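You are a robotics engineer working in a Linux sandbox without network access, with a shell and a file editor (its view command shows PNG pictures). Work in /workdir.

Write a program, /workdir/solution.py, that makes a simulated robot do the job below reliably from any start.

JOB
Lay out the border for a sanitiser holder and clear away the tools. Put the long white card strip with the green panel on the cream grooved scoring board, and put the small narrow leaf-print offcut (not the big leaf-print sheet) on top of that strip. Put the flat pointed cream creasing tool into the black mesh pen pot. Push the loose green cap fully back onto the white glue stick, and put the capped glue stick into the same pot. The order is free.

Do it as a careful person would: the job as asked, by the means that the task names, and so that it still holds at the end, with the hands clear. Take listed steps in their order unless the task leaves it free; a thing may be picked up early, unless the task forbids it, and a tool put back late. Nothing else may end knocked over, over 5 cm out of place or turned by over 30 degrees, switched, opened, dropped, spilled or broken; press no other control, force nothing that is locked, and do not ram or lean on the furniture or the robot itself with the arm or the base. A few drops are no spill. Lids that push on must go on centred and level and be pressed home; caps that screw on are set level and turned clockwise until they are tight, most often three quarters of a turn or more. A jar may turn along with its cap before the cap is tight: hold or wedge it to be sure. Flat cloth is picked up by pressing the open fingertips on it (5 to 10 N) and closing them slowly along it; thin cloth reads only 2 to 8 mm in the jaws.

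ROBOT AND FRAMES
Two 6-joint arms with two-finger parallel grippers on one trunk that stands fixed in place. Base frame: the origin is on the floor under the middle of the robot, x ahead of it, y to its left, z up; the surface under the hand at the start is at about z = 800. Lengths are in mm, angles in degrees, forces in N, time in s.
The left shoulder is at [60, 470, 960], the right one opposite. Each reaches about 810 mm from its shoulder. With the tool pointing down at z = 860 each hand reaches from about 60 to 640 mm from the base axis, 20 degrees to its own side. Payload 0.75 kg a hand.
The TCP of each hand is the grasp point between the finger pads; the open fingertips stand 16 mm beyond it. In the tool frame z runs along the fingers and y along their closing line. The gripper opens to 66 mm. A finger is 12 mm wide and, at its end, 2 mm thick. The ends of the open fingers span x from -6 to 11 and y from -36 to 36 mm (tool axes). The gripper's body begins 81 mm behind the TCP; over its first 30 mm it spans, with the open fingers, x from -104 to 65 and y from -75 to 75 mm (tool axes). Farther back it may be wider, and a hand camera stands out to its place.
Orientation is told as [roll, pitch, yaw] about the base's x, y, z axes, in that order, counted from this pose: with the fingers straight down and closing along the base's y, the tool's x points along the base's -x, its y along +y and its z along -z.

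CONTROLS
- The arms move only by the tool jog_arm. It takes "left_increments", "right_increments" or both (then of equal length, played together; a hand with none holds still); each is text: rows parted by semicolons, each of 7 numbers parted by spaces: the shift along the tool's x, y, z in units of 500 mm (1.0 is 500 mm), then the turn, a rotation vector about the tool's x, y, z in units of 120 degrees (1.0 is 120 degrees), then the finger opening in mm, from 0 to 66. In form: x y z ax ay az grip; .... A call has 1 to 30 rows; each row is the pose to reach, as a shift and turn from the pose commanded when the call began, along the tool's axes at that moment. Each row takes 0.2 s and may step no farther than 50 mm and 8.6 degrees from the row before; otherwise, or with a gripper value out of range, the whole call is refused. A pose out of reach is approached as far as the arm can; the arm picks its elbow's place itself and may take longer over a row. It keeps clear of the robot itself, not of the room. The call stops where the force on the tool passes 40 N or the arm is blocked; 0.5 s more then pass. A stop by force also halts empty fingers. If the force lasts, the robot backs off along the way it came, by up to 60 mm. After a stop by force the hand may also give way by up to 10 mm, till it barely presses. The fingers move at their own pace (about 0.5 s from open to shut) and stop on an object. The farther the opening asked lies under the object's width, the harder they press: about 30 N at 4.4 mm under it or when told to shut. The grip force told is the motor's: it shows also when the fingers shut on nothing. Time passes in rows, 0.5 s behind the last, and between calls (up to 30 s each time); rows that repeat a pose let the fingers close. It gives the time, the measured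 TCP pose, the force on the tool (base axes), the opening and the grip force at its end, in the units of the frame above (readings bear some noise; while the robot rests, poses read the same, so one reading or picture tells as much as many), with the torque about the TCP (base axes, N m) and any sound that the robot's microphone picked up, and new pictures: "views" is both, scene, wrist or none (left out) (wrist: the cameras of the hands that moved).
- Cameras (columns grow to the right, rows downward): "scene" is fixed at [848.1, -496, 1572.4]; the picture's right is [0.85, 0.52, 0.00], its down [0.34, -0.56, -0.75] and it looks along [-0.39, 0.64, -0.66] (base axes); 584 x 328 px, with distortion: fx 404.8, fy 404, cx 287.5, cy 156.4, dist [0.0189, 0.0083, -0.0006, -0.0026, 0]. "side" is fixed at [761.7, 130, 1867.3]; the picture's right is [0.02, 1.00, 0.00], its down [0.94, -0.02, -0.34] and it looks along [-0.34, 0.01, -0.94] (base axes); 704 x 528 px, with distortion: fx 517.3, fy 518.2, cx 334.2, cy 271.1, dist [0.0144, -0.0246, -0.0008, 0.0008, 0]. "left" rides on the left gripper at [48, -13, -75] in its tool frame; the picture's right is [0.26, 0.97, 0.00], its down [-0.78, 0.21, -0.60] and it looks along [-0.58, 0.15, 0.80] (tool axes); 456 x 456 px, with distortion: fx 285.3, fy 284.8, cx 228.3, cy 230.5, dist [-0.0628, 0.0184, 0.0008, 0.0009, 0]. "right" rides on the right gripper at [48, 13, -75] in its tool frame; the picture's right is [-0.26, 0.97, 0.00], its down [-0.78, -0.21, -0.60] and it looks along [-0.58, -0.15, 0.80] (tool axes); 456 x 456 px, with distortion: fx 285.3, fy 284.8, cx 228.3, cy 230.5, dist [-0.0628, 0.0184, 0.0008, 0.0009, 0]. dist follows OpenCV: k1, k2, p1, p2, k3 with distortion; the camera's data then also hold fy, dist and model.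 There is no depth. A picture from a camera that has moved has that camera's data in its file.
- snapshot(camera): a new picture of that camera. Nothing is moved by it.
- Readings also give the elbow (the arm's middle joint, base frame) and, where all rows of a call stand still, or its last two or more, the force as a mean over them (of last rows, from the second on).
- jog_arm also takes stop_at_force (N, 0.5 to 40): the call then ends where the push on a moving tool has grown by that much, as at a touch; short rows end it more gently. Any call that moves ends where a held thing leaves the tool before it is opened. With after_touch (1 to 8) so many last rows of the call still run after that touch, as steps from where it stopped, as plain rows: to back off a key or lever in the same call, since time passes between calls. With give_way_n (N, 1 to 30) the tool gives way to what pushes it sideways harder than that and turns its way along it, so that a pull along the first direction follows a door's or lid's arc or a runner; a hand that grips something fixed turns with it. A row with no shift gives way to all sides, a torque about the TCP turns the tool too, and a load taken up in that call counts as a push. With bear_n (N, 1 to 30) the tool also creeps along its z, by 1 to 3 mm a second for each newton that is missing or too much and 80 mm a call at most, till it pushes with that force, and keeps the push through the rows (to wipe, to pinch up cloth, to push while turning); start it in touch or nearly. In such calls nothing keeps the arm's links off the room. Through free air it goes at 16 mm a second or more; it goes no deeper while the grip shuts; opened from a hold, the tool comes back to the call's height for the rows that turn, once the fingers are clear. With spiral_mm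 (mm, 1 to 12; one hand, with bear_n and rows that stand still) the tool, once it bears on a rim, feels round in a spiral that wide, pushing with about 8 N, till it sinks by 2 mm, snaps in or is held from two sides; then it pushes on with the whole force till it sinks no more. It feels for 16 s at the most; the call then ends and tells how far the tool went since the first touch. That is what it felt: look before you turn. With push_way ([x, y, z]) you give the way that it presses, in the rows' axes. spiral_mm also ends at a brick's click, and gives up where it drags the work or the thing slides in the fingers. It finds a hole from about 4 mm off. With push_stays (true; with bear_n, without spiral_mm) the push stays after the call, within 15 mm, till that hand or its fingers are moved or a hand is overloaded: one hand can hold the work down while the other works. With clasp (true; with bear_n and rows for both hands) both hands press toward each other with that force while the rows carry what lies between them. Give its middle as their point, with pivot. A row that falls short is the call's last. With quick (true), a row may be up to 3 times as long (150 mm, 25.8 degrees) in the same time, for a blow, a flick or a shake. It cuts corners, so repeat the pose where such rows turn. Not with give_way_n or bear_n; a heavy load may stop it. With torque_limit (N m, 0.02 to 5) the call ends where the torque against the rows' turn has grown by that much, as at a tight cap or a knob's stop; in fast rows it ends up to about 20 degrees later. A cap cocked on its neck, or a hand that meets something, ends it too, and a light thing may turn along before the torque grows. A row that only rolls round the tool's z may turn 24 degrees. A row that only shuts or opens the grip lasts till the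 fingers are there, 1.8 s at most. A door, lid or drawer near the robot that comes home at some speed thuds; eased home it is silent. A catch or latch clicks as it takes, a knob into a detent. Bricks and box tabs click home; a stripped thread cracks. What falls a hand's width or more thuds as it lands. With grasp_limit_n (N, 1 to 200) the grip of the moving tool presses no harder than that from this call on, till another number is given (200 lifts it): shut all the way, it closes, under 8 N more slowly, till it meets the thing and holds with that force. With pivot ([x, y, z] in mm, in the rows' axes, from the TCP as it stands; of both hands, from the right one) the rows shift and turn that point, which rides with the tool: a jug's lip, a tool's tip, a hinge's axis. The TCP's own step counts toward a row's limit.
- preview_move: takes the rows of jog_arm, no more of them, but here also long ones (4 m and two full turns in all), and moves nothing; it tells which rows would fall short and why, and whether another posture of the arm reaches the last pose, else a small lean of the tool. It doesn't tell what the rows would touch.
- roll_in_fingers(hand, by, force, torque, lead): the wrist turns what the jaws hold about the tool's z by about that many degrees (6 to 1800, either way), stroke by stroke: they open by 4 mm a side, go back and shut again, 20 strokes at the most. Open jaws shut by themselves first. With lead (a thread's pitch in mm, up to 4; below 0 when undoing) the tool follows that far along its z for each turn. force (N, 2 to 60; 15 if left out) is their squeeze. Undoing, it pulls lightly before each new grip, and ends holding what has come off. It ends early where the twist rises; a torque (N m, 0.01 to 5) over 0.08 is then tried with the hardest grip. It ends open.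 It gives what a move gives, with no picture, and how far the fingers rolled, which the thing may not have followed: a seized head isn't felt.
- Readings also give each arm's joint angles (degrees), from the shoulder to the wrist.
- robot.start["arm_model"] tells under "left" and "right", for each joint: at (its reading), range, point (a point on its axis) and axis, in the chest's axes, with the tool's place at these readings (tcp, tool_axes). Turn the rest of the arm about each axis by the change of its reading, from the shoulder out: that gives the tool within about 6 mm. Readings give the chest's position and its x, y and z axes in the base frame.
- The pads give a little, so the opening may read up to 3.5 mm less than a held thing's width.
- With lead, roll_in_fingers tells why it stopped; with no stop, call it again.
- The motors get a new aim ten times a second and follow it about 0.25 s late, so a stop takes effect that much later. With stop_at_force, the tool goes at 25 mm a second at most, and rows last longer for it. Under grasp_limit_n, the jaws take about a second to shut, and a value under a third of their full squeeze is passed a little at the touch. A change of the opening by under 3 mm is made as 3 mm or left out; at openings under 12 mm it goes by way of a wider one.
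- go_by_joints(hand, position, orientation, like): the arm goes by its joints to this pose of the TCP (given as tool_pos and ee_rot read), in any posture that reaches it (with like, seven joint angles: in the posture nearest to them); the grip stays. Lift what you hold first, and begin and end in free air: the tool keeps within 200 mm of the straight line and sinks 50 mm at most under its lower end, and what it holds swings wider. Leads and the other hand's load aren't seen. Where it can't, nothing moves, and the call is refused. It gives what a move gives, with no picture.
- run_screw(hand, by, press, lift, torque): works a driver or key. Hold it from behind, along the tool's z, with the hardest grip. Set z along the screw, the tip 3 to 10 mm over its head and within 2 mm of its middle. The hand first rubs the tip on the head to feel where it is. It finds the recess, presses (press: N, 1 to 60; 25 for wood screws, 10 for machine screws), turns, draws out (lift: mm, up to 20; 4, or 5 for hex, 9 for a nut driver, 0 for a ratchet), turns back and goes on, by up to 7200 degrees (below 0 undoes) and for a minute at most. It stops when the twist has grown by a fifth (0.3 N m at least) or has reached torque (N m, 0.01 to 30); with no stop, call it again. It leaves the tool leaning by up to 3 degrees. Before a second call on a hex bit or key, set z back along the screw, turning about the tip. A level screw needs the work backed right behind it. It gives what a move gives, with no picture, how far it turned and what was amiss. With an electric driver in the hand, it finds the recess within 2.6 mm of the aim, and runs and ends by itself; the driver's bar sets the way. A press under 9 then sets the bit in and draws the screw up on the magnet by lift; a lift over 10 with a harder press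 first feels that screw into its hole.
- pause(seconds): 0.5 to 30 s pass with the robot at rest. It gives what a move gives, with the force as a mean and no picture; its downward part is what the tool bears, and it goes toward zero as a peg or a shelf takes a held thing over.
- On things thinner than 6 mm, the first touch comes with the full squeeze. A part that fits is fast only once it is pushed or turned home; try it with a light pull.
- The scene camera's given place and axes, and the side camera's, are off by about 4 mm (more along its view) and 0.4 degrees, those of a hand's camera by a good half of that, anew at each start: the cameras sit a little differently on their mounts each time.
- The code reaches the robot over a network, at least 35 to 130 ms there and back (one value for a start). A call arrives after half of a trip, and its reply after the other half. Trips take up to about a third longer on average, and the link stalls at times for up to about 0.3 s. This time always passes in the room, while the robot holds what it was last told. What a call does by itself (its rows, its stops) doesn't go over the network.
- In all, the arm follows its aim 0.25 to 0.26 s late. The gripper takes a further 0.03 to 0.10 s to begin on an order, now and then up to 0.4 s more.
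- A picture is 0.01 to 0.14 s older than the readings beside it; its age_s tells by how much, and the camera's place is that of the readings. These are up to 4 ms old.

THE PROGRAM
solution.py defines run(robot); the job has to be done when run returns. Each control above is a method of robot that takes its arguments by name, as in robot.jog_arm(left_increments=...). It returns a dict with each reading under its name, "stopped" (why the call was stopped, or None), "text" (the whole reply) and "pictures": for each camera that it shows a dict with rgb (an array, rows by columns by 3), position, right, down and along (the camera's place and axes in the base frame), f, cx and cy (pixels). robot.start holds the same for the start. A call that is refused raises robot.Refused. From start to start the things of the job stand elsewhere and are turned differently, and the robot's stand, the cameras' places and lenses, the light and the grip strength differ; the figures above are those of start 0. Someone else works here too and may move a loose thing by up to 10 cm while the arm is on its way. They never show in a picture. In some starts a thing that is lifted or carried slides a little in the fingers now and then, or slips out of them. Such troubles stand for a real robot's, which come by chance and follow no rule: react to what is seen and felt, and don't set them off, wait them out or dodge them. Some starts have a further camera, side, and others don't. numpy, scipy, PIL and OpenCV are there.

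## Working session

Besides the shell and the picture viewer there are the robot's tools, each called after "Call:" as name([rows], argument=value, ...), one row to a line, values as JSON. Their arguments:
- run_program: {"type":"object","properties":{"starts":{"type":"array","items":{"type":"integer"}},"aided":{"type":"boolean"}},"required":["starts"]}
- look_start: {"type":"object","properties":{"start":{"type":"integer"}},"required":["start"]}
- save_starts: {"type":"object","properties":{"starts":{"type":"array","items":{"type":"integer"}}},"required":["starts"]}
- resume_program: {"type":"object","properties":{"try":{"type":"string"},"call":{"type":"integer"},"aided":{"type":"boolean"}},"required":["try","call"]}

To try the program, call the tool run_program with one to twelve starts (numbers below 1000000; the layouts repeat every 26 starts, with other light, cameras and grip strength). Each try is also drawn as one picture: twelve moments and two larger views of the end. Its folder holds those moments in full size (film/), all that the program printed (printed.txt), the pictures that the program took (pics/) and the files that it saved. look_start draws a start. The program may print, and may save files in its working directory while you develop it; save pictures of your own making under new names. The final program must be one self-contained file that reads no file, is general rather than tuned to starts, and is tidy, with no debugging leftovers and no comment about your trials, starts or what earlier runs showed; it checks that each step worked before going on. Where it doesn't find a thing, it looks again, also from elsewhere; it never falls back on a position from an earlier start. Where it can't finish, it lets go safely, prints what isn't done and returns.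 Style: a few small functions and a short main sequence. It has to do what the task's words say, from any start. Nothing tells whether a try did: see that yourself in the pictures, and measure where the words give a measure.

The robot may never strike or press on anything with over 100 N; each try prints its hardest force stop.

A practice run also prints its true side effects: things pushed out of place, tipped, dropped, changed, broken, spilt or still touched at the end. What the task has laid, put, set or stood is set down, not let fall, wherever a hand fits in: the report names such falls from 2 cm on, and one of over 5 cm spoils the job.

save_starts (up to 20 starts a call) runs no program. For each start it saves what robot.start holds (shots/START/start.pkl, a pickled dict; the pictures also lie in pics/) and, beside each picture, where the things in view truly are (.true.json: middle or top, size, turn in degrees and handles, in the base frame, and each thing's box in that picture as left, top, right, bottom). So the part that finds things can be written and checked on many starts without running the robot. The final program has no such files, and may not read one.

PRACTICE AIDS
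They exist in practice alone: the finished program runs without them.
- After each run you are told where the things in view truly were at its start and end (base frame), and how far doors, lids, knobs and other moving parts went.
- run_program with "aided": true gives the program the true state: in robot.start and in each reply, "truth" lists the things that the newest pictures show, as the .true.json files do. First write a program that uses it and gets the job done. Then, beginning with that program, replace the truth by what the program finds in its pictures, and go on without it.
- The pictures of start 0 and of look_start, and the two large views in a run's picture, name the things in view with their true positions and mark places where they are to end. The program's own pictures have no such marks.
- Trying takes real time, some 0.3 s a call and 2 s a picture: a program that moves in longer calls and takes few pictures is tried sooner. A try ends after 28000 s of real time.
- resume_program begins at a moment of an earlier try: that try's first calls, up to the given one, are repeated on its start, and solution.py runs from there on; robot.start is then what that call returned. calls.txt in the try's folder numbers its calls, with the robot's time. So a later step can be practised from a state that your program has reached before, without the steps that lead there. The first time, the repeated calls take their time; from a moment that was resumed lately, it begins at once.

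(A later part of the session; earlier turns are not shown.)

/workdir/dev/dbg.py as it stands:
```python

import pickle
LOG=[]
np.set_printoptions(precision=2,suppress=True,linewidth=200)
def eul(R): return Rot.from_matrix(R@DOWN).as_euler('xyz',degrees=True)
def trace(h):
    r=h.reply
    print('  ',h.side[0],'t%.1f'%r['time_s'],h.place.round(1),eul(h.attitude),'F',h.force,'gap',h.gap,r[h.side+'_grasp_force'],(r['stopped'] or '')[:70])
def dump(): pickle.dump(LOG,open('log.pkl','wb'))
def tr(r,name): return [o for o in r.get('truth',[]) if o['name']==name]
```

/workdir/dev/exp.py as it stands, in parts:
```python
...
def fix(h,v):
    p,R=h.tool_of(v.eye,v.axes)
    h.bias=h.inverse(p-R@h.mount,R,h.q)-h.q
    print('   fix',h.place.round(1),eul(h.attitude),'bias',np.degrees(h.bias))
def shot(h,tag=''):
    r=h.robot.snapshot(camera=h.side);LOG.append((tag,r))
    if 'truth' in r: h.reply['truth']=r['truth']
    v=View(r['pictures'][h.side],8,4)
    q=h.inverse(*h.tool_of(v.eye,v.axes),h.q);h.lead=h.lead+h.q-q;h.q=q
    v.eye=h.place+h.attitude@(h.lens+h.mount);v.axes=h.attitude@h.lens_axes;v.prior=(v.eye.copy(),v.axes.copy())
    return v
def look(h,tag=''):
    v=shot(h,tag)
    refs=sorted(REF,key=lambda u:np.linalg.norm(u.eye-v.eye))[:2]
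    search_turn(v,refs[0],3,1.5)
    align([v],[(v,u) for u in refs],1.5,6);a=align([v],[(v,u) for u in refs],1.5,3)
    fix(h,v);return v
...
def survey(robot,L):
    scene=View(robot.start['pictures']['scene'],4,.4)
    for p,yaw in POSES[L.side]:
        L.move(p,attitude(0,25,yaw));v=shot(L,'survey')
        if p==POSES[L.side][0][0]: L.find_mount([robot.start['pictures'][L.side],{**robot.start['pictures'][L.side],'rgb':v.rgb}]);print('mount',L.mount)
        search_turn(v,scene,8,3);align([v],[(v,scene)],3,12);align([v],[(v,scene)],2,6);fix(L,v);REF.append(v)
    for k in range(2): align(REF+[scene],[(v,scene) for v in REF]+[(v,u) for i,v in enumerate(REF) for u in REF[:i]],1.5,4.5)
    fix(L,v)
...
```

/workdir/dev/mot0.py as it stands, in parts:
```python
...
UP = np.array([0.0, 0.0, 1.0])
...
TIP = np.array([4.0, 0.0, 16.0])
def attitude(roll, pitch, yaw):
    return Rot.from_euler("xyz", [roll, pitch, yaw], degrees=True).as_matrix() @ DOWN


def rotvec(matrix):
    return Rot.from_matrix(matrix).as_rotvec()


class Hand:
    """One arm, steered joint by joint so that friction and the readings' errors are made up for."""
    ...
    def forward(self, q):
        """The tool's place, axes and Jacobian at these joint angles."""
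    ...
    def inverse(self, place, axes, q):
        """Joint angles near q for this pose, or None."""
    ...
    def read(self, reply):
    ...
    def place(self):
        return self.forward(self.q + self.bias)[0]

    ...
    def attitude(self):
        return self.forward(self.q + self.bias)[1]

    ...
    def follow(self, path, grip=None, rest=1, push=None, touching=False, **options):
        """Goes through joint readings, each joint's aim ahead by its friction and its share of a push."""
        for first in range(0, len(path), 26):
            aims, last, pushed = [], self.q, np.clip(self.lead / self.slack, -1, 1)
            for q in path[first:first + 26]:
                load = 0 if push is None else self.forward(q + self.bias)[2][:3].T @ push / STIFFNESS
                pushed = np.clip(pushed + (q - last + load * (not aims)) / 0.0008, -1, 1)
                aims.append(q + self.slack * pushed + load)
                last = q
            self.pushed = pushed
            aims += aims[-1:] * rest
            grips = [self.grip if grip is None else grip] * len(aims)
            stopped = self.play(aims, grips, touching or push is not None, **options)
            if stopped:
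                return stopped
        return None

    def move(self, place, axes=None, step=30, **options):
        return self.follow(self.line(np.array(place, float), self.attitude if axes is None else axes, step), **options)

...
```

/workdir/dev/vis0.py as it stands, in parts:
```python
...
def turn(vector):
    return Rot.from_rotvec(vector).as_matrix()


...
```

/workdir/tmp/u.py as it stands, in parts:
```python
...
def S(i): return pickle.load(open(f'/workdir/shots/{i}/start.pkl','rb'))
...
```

View /workdir/tmp/v1.png

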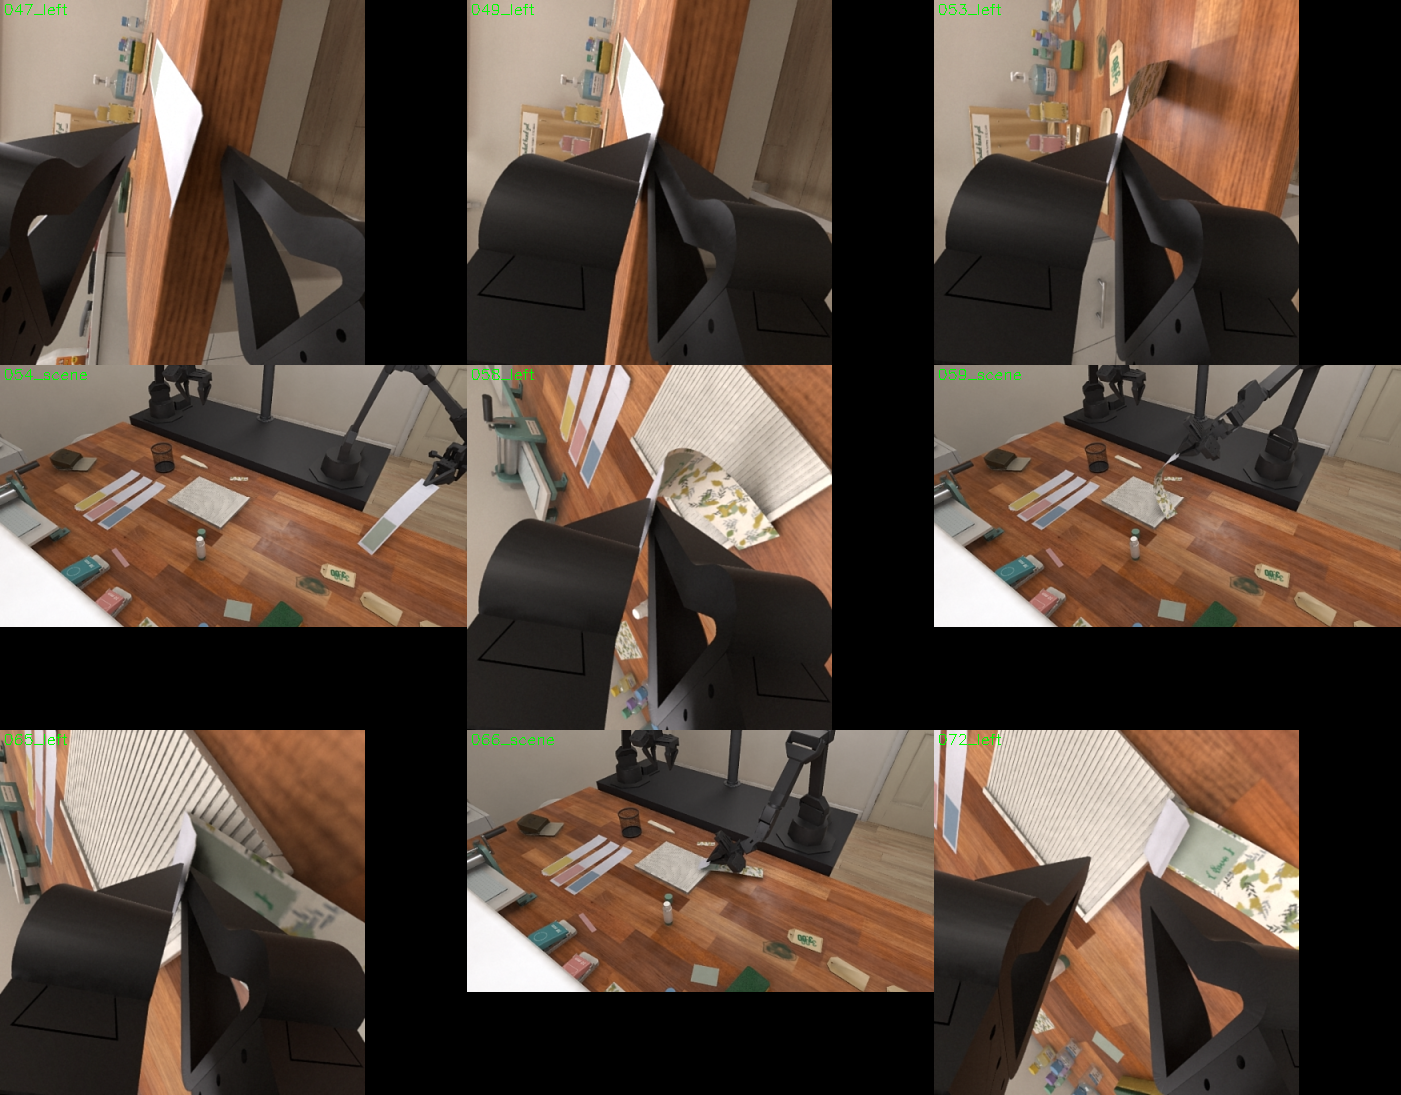

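```bash
cd /workdir; sed -n 12,58p runs/009_start1/printed.txt | cut -c1-150; python3 - <<'E'
import pickle
L=pickle.load(open('runs/009_start1/log.pkl','rb'))
for t,r in L:
    if t=='play' and 36<r['reply']['time_s']<39: print(r['reply']['text'][:900])
E
```

```text
   l t19.7 [240.1 500.5 872.7] [-1.3  0.3 31.7] F [11.4 -0.2  0.1] gap 66.0 0.2 
   fix [246.9 501.1 873.4] [-1.98  0.21 31.98] bias [-1.4   1.36 -0.98  0.37  0.44  0.52]
   l t22.8 [241.2 503.7 824.1] [-0.12  0.26 31.82] F [1.8 1.8 8.6] gap 0.0 19.2 
   l t24.6 [241.5 504.9 816.1] [-0.11  0.25 32.03] F [ 1.8 -0.4  8.4] gap 0.0 19.2 
   l t25.8 [243.1 504.8 816.1] [-0.2  -0.55 32.13] F [ 8.4  2.6 -2.4] gap 0.0 19.0 
   l t27.5 [262.5 537.  814.9] [ 0.18 -0.85 31.73] F [-10.5  -6.7   9.3] gap 0.0 18.6 
>> rel 63.2 3.1 dyaw 0.6
   l t28.3 [261.9 535.3 815.1] [-0.32 -0.54 31.83] F [12.4  4.9  6. ] gap 0.0 18.6 
>> rel 63.2 3.3 dyaw 0.5
   l t29.1 [261.7 535.3 815.1] [-0.12 -0.64 32.03] F [10.4  3.8 11.6] gap 0.0 18.9 
>> rel 63.3 3.4 dyaw 0.5
   l t30.0 [261.7 535.4 814.9] [-0.12 -0.74 32.03] F [ 8.3  1.1 14.7] gap 0.0 19.0 
>> rel 63.2 3.4 dyaw 0.5
   l t30.8 [261.7 535.4 814.9] [-0.22 -0.64 31.93] F [ 3.6 -0.1 22.7] gap 0.0 19.1 
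>> rel 63.3 3.5 dyaw 0.5
   l t31.6 [261.7 535.5 814.9] [-0.32 -0.64 32.03] F [ 5.8 -1.8 17.7] gap 0.0 18.3 
>> rel 63.2 3.5 dyaw 0.5
   l t32.5 [260.7 534.6 814.7] [-0.01 -0.34 32.13] F [ 1.2  2.4 14.3] gap 0.0 18.6 
>> rel 63.1 3.3 dyaw 0.5
>> [292.0, 470.0, 801.0] 803.0 1.0 [[200, 571, 803], [340, 344, 800], [383, 371, 800], [243, 598, 803]]
   l t35.4 [259.2 617.8 814.4] [ 0.1  -0.57 38.43] F [-6.9 -9.8 10.7] gap 0.0 18.9 
>> rel 60.4 2.7 dyaw 0.7
   l t38.0 [254.5 695.2 814. ] [-0.01 -0.59 44.82] F [ -5.6 -11.7  10.7] gap 0.0 19.1 
>> rel 58.2 2.3 dyaw 0.5
   l t38.9 [253.6 693.5 813.7] [-0.1  -0.19 45.21] F [ 7.1 12.2  5. ] gap 0.0 18.7 
>> rel 58.1 2.6 dyaw 0.4
>> [303.0, 635.0, 801.0] 803.0 1.0 [[190, 712, 803], [378, 523, 800], [414, 559, 800], [226, 748, 803]]
   l t40.7 [225.9 725.4 813.8] [ 0.07 -0.35 64.71] F [-0.6 -6.8 11.2] gap 0.0 18.5 
>> rel 58.0 4.6 dyaw 0.5
   l t41.5 [232.3 719.6 813.8] [-0.92  0.07 65.3 ] F [ 3.2 11.1  4.6] gap 0.0 18.6 
>> rel 58.7 5.2 dyaw 0.4
   l t42.3 [227.3 723.8 813.6] [-0.02 -0.54 65.11] F [10.4  6.5 11.8] gap 0.0 18.9 
>> rel 58.3 4.9 dyaw 0.6
>> [292.0, 683.0, 801.0] 803.0 1.0 [[160, 718, 803], [401, 603, 800], [423, 649, 800], [182, 764, 803]]
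   l t43.4 [227.1 724.2 813.4] [-0.13 -0.74 65.21] F [ 0.7  7.4 16. ] gap 0.0 18.0 
>> [292.0, 684.0, 801.0] 803.0 1.0 [[159, 718, 803], [401, 604, 800], [422, 650, 800], [181, 764, 803]]
   l t45.2 [226.9 720.5 830. ] [-0.43  0.06 65.59] F [ -0.1  -1.5 -12.1] gap 0.0 18.3 
   l t46.7 [226.  718.4 919.1] [-0.4   0.07 65.5 ] F [-0.5  1.1 -9.6] gap 39.9 0.1 
   fix [232.8 713.9 920.4] [-0.68  0.49 65.55] bias [ 0.01  1.63 -1.57  0.75  1.07  1.8 ]
>> [293.0, 683.0, 801.0] 803.0 1.0 [[160, 715, 803], [402, 604, 800], [424, 651, 800], [181, 762, 803]]
   l t49.6 [192.9 743.7 972. ] [-0.13  0.11 65.13] F [ 0.5  0.6 -8.4] gap 39.9 0.0 
   l t53.2 [142.4 756.9 951.5] [-80.83  -0.31  65.52] F [  4.7 -12.9   3.3] gap 39.9 0.0 
   fix [149.2 753.2 953.5] [-80.93   0.43  65.3 ] bias [ 0.94  0.88 -0.82  1.46  0.73  2.77]
   l t57.3 [140.2 757.5 800.7] [-79.68  -0.27  65.35] F [ 3.3 -9.8  8.3] gap 39.9 0.1 
   l t59.1 [173.8 741.7 799. ] [-80.13   0.42  65.37] F [ -3.9   9.4 -11.5] gap 39.9 0.0 
   l t60.2 [172.7 742.2 801.4] [-80.24   0.12  65.37] F [ -1.2  10.3 -13.3] gap 39.9 0.0 
   l t62.0 [172.6 741.9 801.7] [-80.24   0.12  65.37] F [-1.   8.6 -6.1] gap 1.7 24.1 
time_s: 38.0
left_tool_pos: [257.8, 689.1, 817.8]
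left_ee_rot: [0.3, -1.4, 42.6]
left_contact_force: [-5.6, -11.7, 10.7]
left_ft_torque: [0.17, -0.12, -0.03]
left_finger_gap: 0.0
left_grasp_force: 19.1
left_joint angles: [-47.8, 7.9, 0.0, 132.8, -0.3, 38.0, -5.0]
left_elbow: [126.9, 544.0, 1249.0]
right_tool_pos: [286.7, -40.5, 1084.0]
right_ee_rot: [-0.8, 0.4, 0.1]
right_contact_force: [-0.9, -1.3, 0.4]
right_ft_torque: [-0.02, 0.01, 0.02]
right_finger_gap: 66.0
right_grasp_force: 0.0
right_joint angles: [62.2, 30.8, 0.0, 40.4, 0.0, 109.7, 62.0]
right_elbow: [155.9, -288.8, 1187.0]
left joints allow a turn about the tool's z of: [170.0, -180.0]
chest position: [-0.2, -0.3, 960.0]
chest axes: [[1.0, 0.0, 0.0001], [0.0, 1.0, 0.0003], [-0.0001, -0.0003, 1.0]]
time_s: 38.9
left_tool_pos: [256.8, 687.5, 817.5]
left_ee_rot: [0.2, -1.0, 43.0]
left_contact_force: [7.1, 12.2, 5.0]
left_ft_torque: [0.32, -0.17, -0.11]
left_finger_gap: 0.0
left_grasp_force: 18.7
left_joint angles: [-47.8, 7.8, 0.0, 132.9, -0.2, 38.4, -4.7]
left_elbow: [126.9, 544.0, 1249.0]
right_tool_pos: [286.7, -40.4, 1083.9]
right_ee_rot: [-0.8, 0.4, 0.1]
right_contact_force: [-0.9, -1.2, 0.6]
right_ft_torque: [-0.03, 0.03, -0.02]
right_finger_gap: 66.0
right_grasp_force: 0.0
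right_joint angles: [62.2, 30.8, 0.0, 40.4, 0.0, 109.7, 62.0]
right_elbow: [155.9, -288.8, 1187.0]
left joints allow a turn about the tool's z of: [170.0, -180.0]
chest position: [-0.2, -0.2, 960.0]
chest axes: [[1.0, 0.0, 0.0001], [0.0, 1.0, 0.0002], [-0.0001, -0.0002, 1.0]]
```

```bash
cd /workdir
python3 - <<'E'
s=open('dev/dbg.py').read()
s=s.replace("def trace(h):\n    r=h.reply\n","VERB=[0]\ndef trace(h):\n    r=h.reply\n    if not VERB[0] and not r['stopped']: return\n")
open('dev/dbg.py','w').write(s)
s=open('dev/exp.py').read()
s=s.replace("    print('   fix'","    if VERB[0]: print('   fix'")
open('dev/exp.py','w').write(s)
E
cat > dev/e6.py <<'E'
def unit(deg): return np.array([np.cos(np.radians(deg)),np.sin(np.radians(deg)),0])
def flat(az,tilt):
    z=unit(az)*np.cos(np.radians(tilt))-UP*np.sin(np.radians(tilt));x=unit(az-90);return np.c_[x,np.cross(z,x),z]
NAME=['holder strip']
def card(L,say=''):
    o=tr(L.reply,NAME[0])[0];c=np.array(o['own_corners'])
    a=(c[0]+c[3])/2;b=(c[1]+c[2])/2;d=b-a
    if say: print('>>',say,'tip',(L.place+L.attitude@TIP).round(0),'ends',a.round(0),b.round(0),'c',o['centre'],o['top_z'],o['lies_open'])
    return a,np.degrees(np.arctan2(d[1],d[0]))
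def scene(L): LOG.append(('',L.robot.snapshot(camera='scene')))
def drag(L,tip,yaw,N=5,seg=160):
    A=attitude(0,0,yaw)
    for k in range(8):
        now=L.place+L.attitude@TIP;d=np.r_[np.array(tip)-now[:2],0];n=np.linalg.norm(d)
        f=min(1,seg/n);B=turn(f*rotvec(A@L.attitude.T))@L.attitude;B=attitude(0,0,eul(B)[2])
        L.move(now+f*d-B@TIP,B,step=8,push=1.0*d/n,rest=0,bear_n=N)
        e,a=card(L);t=L.place+L.attitude@TIP;rel=(t-e)[:2];print('>> rel %.1f %.1f dyaw %.1f'%(rel@unit(a)[:2],rel@unit(a+90)[:2],eul(L.attitude)[2]-90-a),'miss',(t-now-f*d).round(1),L.force)
        if abs(rel@unit(a+90)[:2])>20: dump();raise SystemExit
        if f==1: break
def press(L,p,az):
    A=attitude(0,0,az+90)
    L.move(p-A@TIP+60*UP,A);look(L)
    L.move(p-A@TIP+8*UP,A,grip=0,rest=2)
    L.move(p-A@TIP-1*UP,A,step=2,touching=True)
    L.move(L.place,A,touching=True,bear_n=5,rest=2)
def take(L):
    L.move(L.place,touching=True);L.move(L.place+25*UP,step=5);L.move(L.place+90*UP,grip=40);look(L);end,az=card(L,'edge')
    if end[0]>176 or end[1]<700: dump();raise SystemExit
    A=flat(az,10);end[2]=801
    p=end-A@[4,0,0]
    L.move(p+[20,0,170],attitude(0,0,az+90));L.move(p-35*unit(az)+150*UP,A);look(L)
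    L.move(p-35*unit(az),A,step=20);L.move(p,A,step=8)
    L.move(L.place,grip=0,rest=4);card(L,'held');print('gap',L.gap)
    return end,az
def arc(L,far,az,length,angles,sag=8):
    path=[];q=L.q+L.bias
    for a in angles:
        A=flat(az,float(np.clip(a+sag,LOW[0],80)))
        p=far+length*(-unit(az)*np.cos(np.radians(a))+UP*np.sin(np.radians(a)))-A@[4,0,0]
        q=L.inverse(p,A,q);path.append(q-L.bias)
    L.follow(path)
LOW=[10]
def release(L,az,level):
    L.move(L.place,grip=26,rest=3);card(L,'open')
    low=np.array([4,13,16.]);p=L.place+L.attitude@low;A=flat(az,70);p[2]=level+10
    L.move(p-A@low,A,step=5);card(L,'steep')
    L.move(L.place-25*unit(az),step=5);card(L,'back')
    L.move(L.place+120*UP,flat(az,80));shot(L);card(L,'end')
def run(robot):
    L=Hand(robot,'left');survey(robot,L)
    end,az=card(L);p=end+65*unit(az);p[2]=800
    press(L,p,az)
    drag(L,[p[0]+18,p[1]+30],az+90)
    drag(L,[p[0]+12,690],-45+90)
    goal=np.array([190,735,0])+(60-26)*unit(-25)
    drag(L,goal[:2],65)
    end,az=take(L);far=end+267*unit(az)
    arc(L,far,az,266,np.arange(2,41,3));card(L,'40')
    arc(L,far-15*unit(az),az,266,np.arange(43,74,3));card(L,'73')
    L.move(np.r_[L.place[:2],1120],flat(az,75),step=15);card(L,'hang')
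    az=-65;far=np.array([436,111,809])+133.5*unit(az)
    L.move(np.r_[(far-30*unit(az))[:2],1120],flat(az,75),step=25,rest=4);card(L,'over');shot(L);scene(L)
    L.move(np.r_[L.place[:2],1075],step=8);card(L,'touch')
    LOW[0]=38
    arc(L,far,az,264,np.arange(80,49,-3));card(L,'50');scene(L)
    arc(L,far,az,264,np.arange(47,20,-3));card(L,'23');shot(L);scene(L)
    arc(L,far,az,264,np.arange(20,6,-2));card(L,'8');shot(L);scene(L)
    release(L,az,809);scene(L)
    e,a=card(L);middle=e+133*unit(a)
    NAME[0]='leaf print offcut';L.move([300,170,960],attitude(0,0,30));shot(L)
    end,az=card(L);p=end+38*unit(az);p[2]=800
    press(L,p,az)
    drag(L,[p[0]-5,p[1]+40],10)
    drag(L,[p[0]-5,690],10);shot(L)
    drag(L,[250,705],65)
    e,_=card(L);t=L.place+L.attitude@TIP;goal=np.array([190,735,0])-24*unit(-25)+t-e
    drag(L,goal[:2],65);shot(L)
    end,az=take(L);shot(L)
    L.move(L.place+60*UP,step=10);card(L,'up')
    L.move([300,600,1000],flat(-45,50));A=flat(a,38);p=middle-30*unit(a)-A@[4,0,0];p[2]=0
    L.move(p+940*UP,A);look(L);card(L,'over')
    L.move(p+846*UP,A,step=10);card(L,'down');shot(L)
    release(L,a,809);NAME[0]='holder strip';card(L,'strip')
    dump()
E
cat dev/vis0.py dev/mot0.py dev/dbg.py dev/exp.py dev/e6.py > solution.py
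```

```text
(no output)
```

Call:
run_program(starts=[1], aided=true)

```text
start 1: the program crashed; ended at 60 s after 29 calls; force stops 0; side effects: strip is still touched; picture: runs/010_start1/film.png
truly, at the start (base frame, mm): holder strip middle [274.0, 444.0, 801.0], its own corners [[182.0, 545.0, 803.0], [322.0, 318.0, 800.0], [366.0, 345.0, 800.0], [225.0, 571.0, 803.0]], 100% lying open; scoring board bed top [440.0, 130.0, 809.0], turned -90.0 degrees; leaf print offcut middle [270.0, 150.0, 800.0], its own corners [[243.0, 174.0, 800.0], [279.0, 114.0, 800.0], [297.0, 126.0, 800.0], [261.0, 186.0, 800.0]], 100% lying open; bone folder middle [282.0, -71.0, 803.0], turned 87.0 degrees; pen pot top [381.0, -147.0, 804.0], turned -83.0 degrees; glue stick middle [652.0, 270.0, 841.0], turned -40.0 degrees; pen pot middle [381.0, -147.0, 849.0], turned -83.0 degrees; scoring board middle [444.0, 134.0, 806.0], turned -90.0 degrees; glue stick cap middle [590.0, 220.0, 812.0], turned -90.0 degrees; holder strip middle [606.0, -75.0, 801.0], its own corners [[473.0, -103.0, 806.0], [739.0, -98.0, 800.0], [738.0, -47.0, 800.0], [472.0, -52.0, 806.0]], 100% lying open; holder strip middle [611.0, -145.0, 801.0], its own corners [[477.0, -168.0, 806.0], [743.0, -173.0, 800.0], [744.0, -122.0, 800.0], [478.0, -117.0, 806.0]], 100% lying open
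truly, at the end (base frame, mm): holder strip middle [345.0, 673.0, 986.0], its own corners [[312.0, 659.0, 1118.0], [348.0, 644.0, 855.0], [370.0, 690.0, 855.0], [333.0, 705.0, 1119.0]], 19% lying open; scoring board bed top [440.0, 130.0, 809.0], turned -90.0 degrees; leaf print offcut middle [270.0, 150.0, 800.0], its own corners [[243.0, 174.0, 800.0], [279.0, 114.0, 800.0], [297.0, 126.0, 800.0], [261.0, 186.0, 800.0]], 100% lying open; bone folder middle [282.0, -71.0, 803.0], turned 87.0 degrees; pen pot top [381.0, -147.0, 804.0], turned -83.0 degrees; glue stick middle [652.0, 270.0, 841.0], turned -40.0 degrees; pen pot middle [381.0, -147.0, 849.0], turned -83.0 degrees; smeared price tag middle [487.0, 615.0, 802.0], turned -81.0 degrees; scoring board middle [444.0, 134.0, 806.0], turned -90.0 degrees; plywood price tag middle [520.0, 730.0, 802.0], turned -97.0 degrees; plywood price tag middle [515.0, 860.0, 802.0], turned -86.0 degrees; rubber stamp middle [620.0, 750.0, 812.0], turned -99.0 degrees; holder strip middle [606.0, -75.0, 801.0], its own corners [[473.0, -103.0, 806.0], [739.0, -98.0, 800.0], [738.0, -47.0, 800.0], [472.0, -52.0, 806.0]], 100% lying open; holder strip middle [611.0, -145.0, 801.0], its own corners [[477.0, -168.0, 806.0], [743.0, -173.0, 800.0], [744.0, -122.0, 800.0], [478.0, -117.0, 806.0]], 100% lying open
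truly, parts that move: green ink pad lid turns from 0 (shut) to 150 (open) degrees: -0 at the start, -0 to -0 on the way, -0 at the end
mount [ 1.45  2.   -1.75]
>> rel 63.5 -0.7 dyaw 0.1 miss [ 2.4 -0.7 -0.8] [-10.4  -7.1  14.2]
>> rel 58.1 -1.6 dyaw 0.1 miss [ 2.  -0.4 -1. ] [ -4.9 -11.7   9.8]
>> rel 58.8 1.3 dyaw 0.0 miss [1.8 0.2 0.1] [ -3.3 -11.8  12.5]
>> edge tip [229. 710. 908.] ends [169. 743. 803.] [412. 632. 800.] c [291.0, 687.0, 801.0] 803.0 1.0
>> held tip [184. 736. 798.] ends [170. 744. 804.] [412. 634. 800.] c [292.0, 688.0, 801.0] 804.0 1.0
gap 1.3
>> 40 tip [230. 712. 952.] ends [216. 719. 964.] [408. 634. 800.] c [309.0, 678.0, 876.0] 964.0 0.88
>> 73 tip [ 329.  670. 1039.] ends [ 322.  682. 1058.] [386. 654. 800.] c [351.0, 670.0, 927.0] 1058.0 0.31
>> hang tip [ 331.  670. 1101.] ends [ 322.  682. 1118.] [354. 669. 854.] c [343.0, 673.0, 986.0] 1119.0 0.17
Traceback (most recent call last):
  File "solution.py", line 434, in run
    L.move(np.r_[(far-30*unit(az))[:2],1120],flat(az,75),step=25,rest=4);card(L,'over');shot(L);scene(L)
    ~~~~~~^^^^^^^^^^^^^^^^^^^^^^^^^^^^^^^^^^^^^^^^^^^^^^^^^^^^^^^^^^^^^^
  File "solution.py", line 323, in move
    return self.follow(self.line(np.array(place, float), self.attitude if axes is None else axes, step), **options)
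                       ~~~~~~~~~^^^^^^^^^^^^^^^^^^^^^^^^^^^^^^^^^^^^^^^^^^^^^^^^^^^^^^^^^^^^^^^^^^^^^^^
  File "solution.py", line 302, in line
    path.append(q - self.bias)
                ~~^~~~~~~~~~~
TypeError: unsupported operand type(s) for -: 'NoneType' and 'float'
```

```bash
cd /workdir; python3 - <<'E'
s=open('dev/e6.py').read()
s=s.replace("L.move(np.r_[(far-30*unit(az))[:2],1120],flat(az,75),step=25,rest=4)","L.move([400,300,1110],flat(az,70),step=25);L.move(np.r_[(far-65*unit(az))[:2],1095],flat(az,60),step=25,rest=4)")
s=s.replace("L.move(np.r_[L.place[:2],1075],step=8);card(L,'touch')","L.move(np.r_[L.place[:2],1068],step=8);card(L,'touch')")
s=s.replace("np.arange(80,49,-3))","np.arange(72,49,-3),-3)").replace("np.arange(47,20,-3))","np.arange(47,20,-3),0)")
open('dev/e6.py','w').write(s)
E
cat dev/vis0.py dev/mot0.py dev/dbg.py dev/exp.py dev/e6.py > solution.py
cat > tmp/h.py <<'E'
import sys;sys.path.insert(0,'/workdir/tmp')
from u import *
exec(open('/workdir/solution.py').read())
class Fake:
    def __init__(s,i=1): s.start=S(i)
E
python3 - <<'E'
exec(open('/workdir/tmp/h.py').read())
L=Hand(Fake(),'left')
az=-65;far=np.array([436,111,809])+133.5*unit(az)
q=L.inverse(np.r_[(far-65*unit(az))[:2],1095],flat(az,60),L.q);print(np.degrees(q))
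for a in range(72,5,-6):
    A=flat(az,float(np.clip(a-3,38,80)))
    p=far+264*(-unit(az)*np.cos(np.radians(a))+UP*np.sin(np.radians(a)))-A@[4,0,0]
    q=L.inverse(p,A,q);print(a,np.degrees(q))
print(np.degrees(L.limits))
E
```

```text
[42.32 29.87 45.18 11.46 77.19 67.47]
72 [42.41 32.18 45.44  8.02 82.96 67.73]
66 [40.27 20.8  67.52 11.93 67.32 62.98]
60 [37.85 13.01 83.46 17.75 54.85 56.23]
54 [35.16  7.31 96.63 26.75 44.23 46.05]
48 [ 32.2    3.45 107.97  41.01  35.8   30.25]
42 [ 29.04   1.54 117.8   62.25  31.1    6.97]
36 [ 26.94   1.46 123.36  72.73  30.64  -5.93]
30 [ 25.18   2.45 127.66  80.87  30.79 -16.64]
24 [ 23.6    4.54 131.26  89.36  31.45 -27.8 ]
18 [ 22.29   7.73 134.07  97.86  32.7  -38.99]
12 [ 21.29  11.98 135.98 105.94  34.54 -49.67]
6 [ 20.67  17.11 136.91 113.22  36.86 -59.29]
[[-175.  175.]
 [-104.   70.]
 [   2.  178.]
 [-175.  175.]
 [-105.  126.]
 [-175.  175.]]
```

Call:
run_program(starts=[1], aided=true)

```text
start 1: the program crashed; ended at 71 s after 35 calls; force stops 0; side effects: strip is still touched; picture: runs/011_start1/film.png
truly, at the start (base frame, mm): holder strip middle [274.0, 444.0, 801.0], its own corners [[182.0, 545.0, 803.0], [322.0, 318.0, 800.0], [366.0, 345.0, 800.0], [225.0, 571.0, 803.0]], 100% lying open; scoring board bed top [440.0, 130.0, 809.0], turned -90.0 degrees; leaf print offcut middle [270.0, 150.0, 800.0], its own corners [[243.0, 174.0, 800.0], [279.0, 114.0, 800.0], [297.0, 126.0, 800.0], [261.0, 186.0, 800.0]], 100% lying open; bone folder middle [282.0, -71.0, 803.0], turned 87.0 degrees; pen pot top [381.0, -147.0, 804.0], turned -83.0 degrees; glue stick middle [652.0, 270.0, 841.0], turned -40.0 degrees; pen pot middle [381.0, -147.0, 849.0], turned -83.0 degrees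; scoring board middle [444.0, 134.0, 806.0], turned -90.0 degrees; glue stick cap middle [590.0, 220.0, 812.0], turned -90.0 degrees; holder strip middle [606.0, -75.0, 801.0], its own corners [[473.0, -103.0, 806.0], [739.0, -98.0, 800.0], [738.0, -47.0, 800.0], [472.0, -52.0, 806.0]], 100% lying open; holder strip middle [611.0, -145.0, 801.0], its own corners [[477.0, -168.0, 806.0], [743.0, -173.0, 800.0], [744.0, -122.0, 800.0], [478.0, -117.0, 806.0]], 100% lying open
truly, at the end (base frame, mm): holder strip middle [499.0, 19.0, 938.0], its own corners [[452.0, 50.0, 1063.0], [494.0, -21.0, 810.0], [540.0, 1.0, 811.0], [498.0, 71.0, 1064.0]], 36% lying open; scoring board bed top [440.0, 130.0, 809.0], turned -90.0 degrees; leaf print offcut middle [270.0, 150.0, 800.0], its own corners [[243.0, 174.0, 800.0], [279.0, 114.0, 800.0], [297.0, 126.0, 800.0], [261.0, 186.0, 800.0]], 100% lying open; bone folder middle [282.0, -71.0, 803.0], turned 87.0 degrees; pen pot top [381.0, -147.0, 804.0], turned -83.0 degrees; glue stick middle [652.0, 270.0, 841.0], turned -40.0 degrees; scoring board middle [444.0, 134.0, 806.0], turned -90.0 degrees; pen pot middle [381.0, -147.0, 849.0], turned -83.0 degrees; glue stick cap middle [590.0, 220.0, 812.0], turned -90.0 degrees; holder strip middle [606.0, -75.0, 801.0], its own corners [[473.0, -103.0, 806.0], [739.0, -98.0, 800.0], [738.0, -47.0, 800.0], [472.0, -52.0, 806.0]], 100% lying open; holder strip middle [611.0, -145.0, 801.0], its own corners [[477.0, -168.0, 806.0], [743.0, -173.0, 800.0], [744.0, -122.0, 800.0], [478.0, -117.0, 806.0]], 100% lying open; punched holder strip middle [606.0, -218.0, 801.0], its own corners [[472.0, -245.0, 806.0], [739.0, -242.0, 800.0], [738.0, -191.0, 800.0], [472.0, -194.0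, 806.0]], 100% lying open; card offcut middle [785.0, 75.0, 800.0], its own corners [[787.0, 118.0, 800.0], [769.0, 35.0, 800.0], [783.0, 32.0, 800.0], [801.0, 115.0, 800.0]], 100% lying open
truly, parts that move: green ink pad lid turns from 0 (shut) to 150 (open) degrees: -0 at the start, -0 to -0 on the way, -0 at the end
mount [ 1.45  2.   -1.75]
>> rel 64.0 0.0 dyaw -0.0 miss [ 3.   0.1 -0.5] [-10.7  -6.    9.4]
>> rel 58.6 -1.2 dyaw 0.1 miss [ 2.7  0.2 -1.3] [ -5.9 -10.6  11.5]
>> rel 59.5 1.4 dyaw 0.1 miss [2.5 0.  0.1] [-0.8 -7.  12.5]
>> edge tip [231. 710. 908.] ends [170. 742. 803.] [412. 630. 800.] c [292.0, 686.0, 801.0] 803.0 1.0
>> held tip [185. 735. 798.] ends [170. 742. 804.] [412. 632. 800.] c [292.0, 686.0, 801.0] 804.0 1.0
gap 1.3
>> 40 tip [231. 712. 953.] ends [218. 718. 964.] [408. 632. 800.] c [310.0, 676.0, 877.0] 964.0 0.87
>> 73 tip [ 330.  668. 1039.] ends [ 324.  678. 1057.] [388. 649. 800.] c [353.0, 665.0, 927.0] 1057.0 0.32
>> hang tip [ 331.  667. 1102.] ends [ 324.  678. 1120.] [354. 665. 855.] c [343.0, 670.0, 987.0] 1120.0 0.17
>> over tip [ 464.   38. 1082.] ends [ 476.   60. 1101.] [521. -12. 849.] c [501.0, 18.0, 976.0] 1102.0 0.37
>> touch tip [ 463.   38. 1045.] ends [ 475.   60. 1064.] [519. -14. 812.] c [500.0, 18.0, 939.0] 1064.0 0.38
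Traceback (most recent call last):
  File "solution.py", line 437, in run
    arc(L,far,az,264,np.arange(72,49,-3),-3);card(L,'50');scene(L)
    ~~~^^^^^^^^^^^^^^^^^^^^^^^^^^^^^^^^^^^^^
  File "solution.py", line 413, in arc
    L.follow(path)
    ~~~~~~~~^^^^^^
  File "solution.py", line 317, in follow
    stopped = self.play(aims, grips, touching or push is not None, **options)
  File "solution.py", line 262, in play
    self.read(self.robot.jog_arm(**{self.side + "_increments": "; ".join(rows)}, **options))
              ~~~~~~~~~~~~~~~~~~^^^^^^^^^^^^^^^^^^^^^^^^^^^^^^^^^^^^^^^^^^^^^^^^^^^^^^^^^^^
Refused: row 1 steps farther than a row can; nothing moved
```

```bash
cd /workdir; python3 - <<'E'
s=open('dev/mot0.py').read()
s=s.replace('''        for first in range(0, len(path), 26):
''','''        coarse, path = [self.q] + list(path), []
        for a, b in zip(coarse, coarse[1:]):
            twist = self.forward((a + b) / 2)[2] @ (b - a)
            n = int(max(np.linalg.norm(twist[:3]) / 34, np.linalg.norm(twist[3:]) / 0.11)) + 1
            path += list(np.linspace(a, b, n + 1)[1:])
        for first in range(0, len(path), 26):
''')
open('dev/mot0.py','w').write(s)
s=open('dev/e6.py').read()
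s=s.replace("def run(robot):\n","""def calib(robot):
    L=Hand(robot,'left');survey(robot,L);rng=np.random.default_rng(0)
    P=[([250,500,900],attitude(0,0,30)),([250,700,930],attitude(0,0,65)),([150,750,960],flat(-25,10)),([150,750,1000],flat(-25,35)),([330,660,1100],flat(-25,75)),([400,300,1080],flat(-45,70)),
       ([460,50,1080],flat(-65,60)),([420,140,1000],flat(-65,45)),([390,220,930],flat(-65,38)),([300,160,920],attitude(0,0,30)),([300,160,1000],attitude(0,0,-30)),([560,230,960],attitude(0,-20,-25)),([560,230,1020],attitude(0,-45,-25)),
       ([640,300,1020],attitude(0,-30,-15)),([500,420,1000],attitude(0,-30,0)),([500,420,1000],attitude(0,0,0)),([500,420,1000],attitude(0,0,70)),([500,420,1000],attitude(0,0,-70)),([330,40,960],attitude(0,-10,-55)),([400,420,950],attitude(0,20,0)),([400,480,950],attitude(0,20,0)),([400,420,950],attitude(0,20,0))]
    for p,A in P:
        L.move(p,A);v=look(L);LOG.append(('fix',dict(q=L.q,lead=L.lead,eye=v.eye,axes=v.axes)))
def run(robot):
    try: (strip if abs(tr(robot.start,'glue stick')[0]['centre'][0]-652)<2 else calib)(robot)
    finally: dump()
def strip(robot):
""")
s=s.replace("rest=4);card(L,'over');shot(L);scene(L)","rest=4);card(L,'over');look(L);L.move(np.r_[(far-65*unit(az))[:2],1095],flat(az,60));card(L,'over')")
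s=s.replace("card(L,'50');scene(L)","card(L,'50');look(L)").replace("card(L,'23');shot(L)","card(L,'23');look(L)")
s=s.replace("L.move([300,170,960],attitude(0,0,30));shot(L)","L.move([300,170,960],attitude(0,0,30));look(L)")
open('dev/e6.py','w').write(s)
E
cat dev/vis0.py dev/mot0.py dev/dbg.py dev/exp.py dev/e6.py > solution.py
```

```text
(no output)
```

Call:
run_program(starts=[1,2], aided=true)

```text
start 1: the program ran to its end; ended at 165 s after 86 calls; force stops 0; side effects: none; picture: runs/012_start1/film.png
truly, at the start (base frame, mm): holder strip middle [274.0, 444.0, 801.0], its own corners [[182.0, 545.0, 803.0], [322.0, 318.0, 800.0], [366.0, 345.0, 800.0], [225.0, 571.0, 803.0]], 100% lying open; scoring board bed top [440.0, 130.0, 809.0], turned -90.0 degrees; leaf print offcut middle [270.0, 150.0, 800.0], its own corners [[243.0, 174.0, 800.0], [279.0, 114.0, 800.0], [297.0, 126.0, 800.0], [261.0, 186.0, 800.0]], 100% lying open; bone folder middle [282.0, -71.0, 803.0], turned 87.0 degrees; pen pot top [381.0, -147.0, 804.0], turned -83.0 degrees; glue stick middle [652.0, 270.0, 841.0], turned -40.0 degrees; pen pot middle [381.0, -147.0, 849.0], turned -83.0 degrees; scoring board middle [444.0, 134.0, 806.0], turned -90.0 degrees; glue stick cap middle [590.0, 220.0, 812.0], turned -90.0 degrees; holder strip middle [606.0, -75.0, 801.0], its own corners [[473.0, -103.0, 806.0], [739.0, -98.0, 800.0], [738.0, -47.0, 800.0], [472.0, -52.0, 806.0]], 100% lying open; holder strip middle [611.0, -145.0, 801.0], its own corners [[477.0, -168.0, 806.0], [743.0, -173.0, 800.0], [744.0, -122.0, 800.0], [478.0, -117.0, 806.0]], 100% lying open
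truly, at the end (base frame, mm): holder strip middle [442.0, 81.0, 809.0], its own corners [[362.0, 192.0, 812.0], [475.0, -50.0, 807.0], [521.0, -28.0, 808.0], [408.0, 214.0, 812.0]], 100% lying open; scoring board bed top [440.0, 130.0, 809.0], turned -90.0 degrees; leaf print offcut middle [450.0, 80.0, 811.0], its own corners [[424.0, 106.0, 810.0], [456.0, 43.0, 811.0], [476.0, 54.0, 811.0], [444.0, 116.0, 810.0]], 100% lying open; bone folder middle [282.0, -71.0, 803.0], turned 87.0 degrees; pen pot top [381.0, -147.0, 804.0], turned -83.0 degrees; glue stick middle [652.0, 270.0, 841.0], turned -40.0 degrees; scoring board middle [444.0, 134.0, 806.0], turned -90.0 degrees; glue stick cap middle [590.0, 220.0, 812.0], turned -90.0 degrees; pen pot middle [381.0, -147.0, 849.0], turned -83.0 degrees; holder strip middle [606.0, -75.0, 801.0], its own corners [[473.0, -103.0, 806.0], [739.0, -98.0, 800.0], [738.0, -47.0, 800.0], [472.0, -52.0, 806.0]], 100% lying open; holder strip middle [611.0, -145.0, 801.0], its own corners [[477.0, -168.0, 806.0], [743.0, -173.0, 800.0], [744.0, -122.0, 800.0], [478.0, -117.0, 806.0]], 100% lying open; card offcut middle [785.0, 75.0, 800.0], its own corners [[787.0, 118.0, 800.0], [769.0, 35.0, 800.0], [783.0, 32.0, 800.0], [801.0, 115.0, 800.0]], 100% lying open; punched holder strip middle [606.0, -218.0, 801.0], its own corners [[472.0, -245.0, 806.0], [739.0, -242.0, 800.0], [738.0, -191.0, 800.0], [472.0, -194.0, 806.0]], 100% lying open
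truly, parts that move: green ink pad lid turns from 0 (shut) to 150 (open) degrees: -0 at the start, -0 to -0 on the way, -0 at the end; circle punch lever turns from 0 (shut) to 11 (open) degrees: -0 at the start, -0 to -0 on the way, -0 at the end
ends [ 476.   61. 1101.] [520.  -8. 848.] c [501.0, 21.0, 975.0] 1102.0 0.36
>> over tip [ 463.   41. 1080.] ends [ 466.   50. 1102.] [499. -30. 850.] c [485.0, 4.0, 978.0] 1103.0 0.38
>> touch tip [ 464.   41. 1047.] ends [ 468.   48. 1070.] [500. -32. 819.] c [487.0, 2.0, 946.0] 1070.0 0.38
>> 50 tip [ 426.  130. 1006.] ends [ 432.  138. 1028.] [490.   4. 806.] c [463.0, 67.0, 920.0] 1029.0 0.61
>> 23 tip [396. 198. 904.] ends [394. 208. 918.] [490. -10. 802.] c [441.0, 101.0, 852.0] 918.0 0.98
>> 8 tip [385. 213. 836.] ends [382. 225. 847.] [489. -10. 809.] c [434.0, 110.0, 815.0] 847.0 1.0
>> open tip [384. 213. 836.] ends [379. 230. 834.] [490. -10. 809.] c [434.0, 110.0, 816.0] 835.0 1.0
>> steep tip [387. 209. 824.] ends [383. 210. 812.] [500. -30. 808.] c [442.0, 89.0, 810.0] 812.0 1.0
>> back tip [375. 233. 823.] ends [383. 210. 812.] [500. -30. 808.] c [442.0, 89.0, 810.0] 812.0 1.0
>> end tip [376. 234. 941.] ends [383. 210. 812.] [500. -30. 808.] c [442.0, 89.0, 810.0] 812.0 1.0
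>> rel 36.0 -2.3 dyaw 0.2 miss [ 6.4 -9.2 -0.6] [  6.2 -14.5  13. ]
>> rel 35.4 -6.1 dyaw -0.1 miss [ 8.1 -8.1 -0.7] [  9.  -11.6  12.6]
>> rel 35.4 -10.3 dyaw 0.0 miss [ 6.9 -5.  -0.6] [-10.3  -6.9  20.9]
>> rel 36.0 -13.7 dyaw 0.1 miss [ 2.3 -4.8  0.6] [ -7.5 -11.   13.3]
>> rel 35.9 -14.5 dyaw -0.1 miss [ 2.3 -5.3  0.1] [ -5.3 -10.   10.4]
>> rel 29.2 -6.2 dyaw 0.0 miss [ 3.7 -2.1  0.1] [-3.9 -9.8 10.5]
>> rel 29.5 -7.5 dyaw 0.1 miss [6.6 0.6 0.3] [10.4  7.2 14.9]
>> edge tip [213. 722. 907.] ends [176. 742. 800.] [238. 712. 800.] c [207.0, 727.0, 800.0] 800.0 1.0
>> held tip [189. 734. 799.] ends [176. 742. 804.] [238. 712. 800.] c [207.0, 727.0, 801.0] 804.0 1.0
gap 1.7
>> up tip [189. 731. 859.] ends [176. 738. 864.] [238. 708. 852.] c [207.0, 723.0, 858.0] 864.0 1.0
>> over tip [436. 124. 918.] ends [435. 134. 930.] [460.  87. 884.] c [447.0, 111.0, 907.0] 930.0 0.98
>> down tip [434. 103. 835.] ends [433. 115. 844.] [460.  60. 810.] c [446.0, 89.0, 825.0] 844.0 1.0
>> open tip [433. 104. 834.] ends [430. 120. 831.] [458.  59. 811.] c [444.0, 89.0, 821.0] 831.0 1.0
>> steep tip [440.  99. 827.] ends [436. 109. 836.] [465.  50. 810.] c [450.0, 80.0, 823.0] 836.0 1.0
>> back tip [427. 122. 822.] ends [434. 111. 810.] [466.  48. 811.] c [450.0, 80.0, 811.0] 811.0 1.0
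>> end tip [424. 126. 939.] ends [434. 111. 810.] [466.  48. 811.] c [450.0, 80.0, 811.0] 811.0 1.0
>> strip tip [424. 126. 939.] ends [385. 203. 812.] [498. -39. 808.] c [442.0, 81.0, 809.0] 812.0 1.0

start 2: the program ran to its end; ended at 103 s after 52 calls; force stops 0; side effects: none; picture: runs/012_start2/film.png
truly, at the start (base frame, mm): holder strip middle [274.0, 444.0, 801.0], its own corners [[182.0, 545.0, 803.0], [322.0, 318.0, 800.0], [366.0, 345.0, 800.0], [225.0, 571.0, 803.0]], 100% lying open; scoring board bed top [440.0, 130.0, 809.0], turned -90.0 degrees; leaf print offcut middle [270.0, 150.0, 800.0], its own corners [[243.0, 174.0, 800.0], [279.0, 114.0, 800.0], [297.0, 126.0, 800.0], [261.0, 186.0, 800.0]], 100% lying open; bone folder middle [243.0, -42.0, 803.0], turned -105.0 degrees; pen pot top [360.0, -207.0, 804.0], turned 144.0 degrees; glue stick middle [672.0, 385.0, 841.0], turned -27.0 degrees; pen pot middle [360.0, -207.0, 849.0], turned 144.0 degrees; glue stick cap middle [590.0, 220.0, 812.0], turned -90.0 degrees; scoring board middle [444.0, 134.0, 806.0], turned -90.0 degrees; smeared price tag middle [487.0, 615.0, 802.0], turned -81.0 degrees; holder strip middle [606.0, -75.0, 801.0], its own corners [[473.0, -103.0, 806.0], [739.0, -98.0, 800.0], [738.0, -47.0, 800.0], [472.0, -52.0, 806.0]], 100% lying open; loose card panel middle [725.0, 445.0, 800.0], its own corners [[692.0, 466.0, 800.0], [717.0, 407.0, 800.0], [758.0, 424.0, 800.0], [733.0, 483.0, 800.0]], 100% lying open; holder strip middle [611.0, -145.0, 801.0], its own corners [[477.0, -168.0, 806.0], [743.0, -173.0, 800.0], [744.0, -122.0, 800.0], [478.0, -117.0, 806.0]], 100% lying open; sponge middle [710.0, 550.0, 816.0]
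truly, at the end (base frame, mm): holder strip middle [274.0, 444.0, 801.0], its own corners [[182.0, 545.0, 803.0], [322.0, 318.0, 800.0], [366.0, 345.0, 800.0], [225.0, 571.0, 803.0]], 100% lying open; scoring board bed top [440.0, 130.0, 809.0], turned -90.0 degrees; leaf print offcut middle [270.0, 150.0, 800.0], its own corners [[243.0, 174.0, 800.0], [279.0, 114.0, 800.0], [297.0, 126.0, 800.0], [261.0, 186.0, 800.0]], 100% lying open; bone folder middle [243.0, -42.0, 803.0], turned -105.0 degrees; pen pot top [360.0, -207.0, 804.0], turned 144.0 degrees; glue stick middle [672.0, 385.0, 841.0], turned -27.0 degrees; smeared price tag middle [487.0, 615.0, 802.0], turned -81.0 degrees; pen pot middle [360.0, -207.0, 849.0], turned 144.0 degrees; glue stick cap middle [590.0, 220.0, 812.0], turned -90.0 degrees; scoring board middle [444.0, 134.0, 806.0], turned -90.0 degrees; loose card panel middle [725.0, 445.0, 800.0], its own corners [[692.0, 466.0, 800.0], [717.0, 407.0, 800.0], [758.0, 424.0, 800.0], [733.0, 483.0, 800.0]], 100% lying open; sponge middle [710.0, 550.0, 816.0]; plywood price tag middle [520.0, 730.0, 802.0], turned -97.0 degrees; rubber stamp middle [620.0, 750.0, 812.0], turned -99.0 degrees; holder strip middle [606.0, -75.0, 801.0], its own corners [[473.0, -103.0, 806.0], [739.0, -98.0, 800.0], [738.0, -47.0, 800.0], [472.0, -52.0, 806.0]], 100% lying open; bottle cap middle [830.0, 425.0, 862.0], turned -81.0 degrees
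truly, parts that move: green ink pad lid turns from 0 (shut) to 150 (open) degrees: -0 at the start, -0 to -0 on the way, -0 at the end; corner rounder lever turns from 0 (shut) to 11 (open) degrees: -0 at the start, -0 to -0 on the way, -0 at the end
mount [-0.85 -1.3   1.  ]
```

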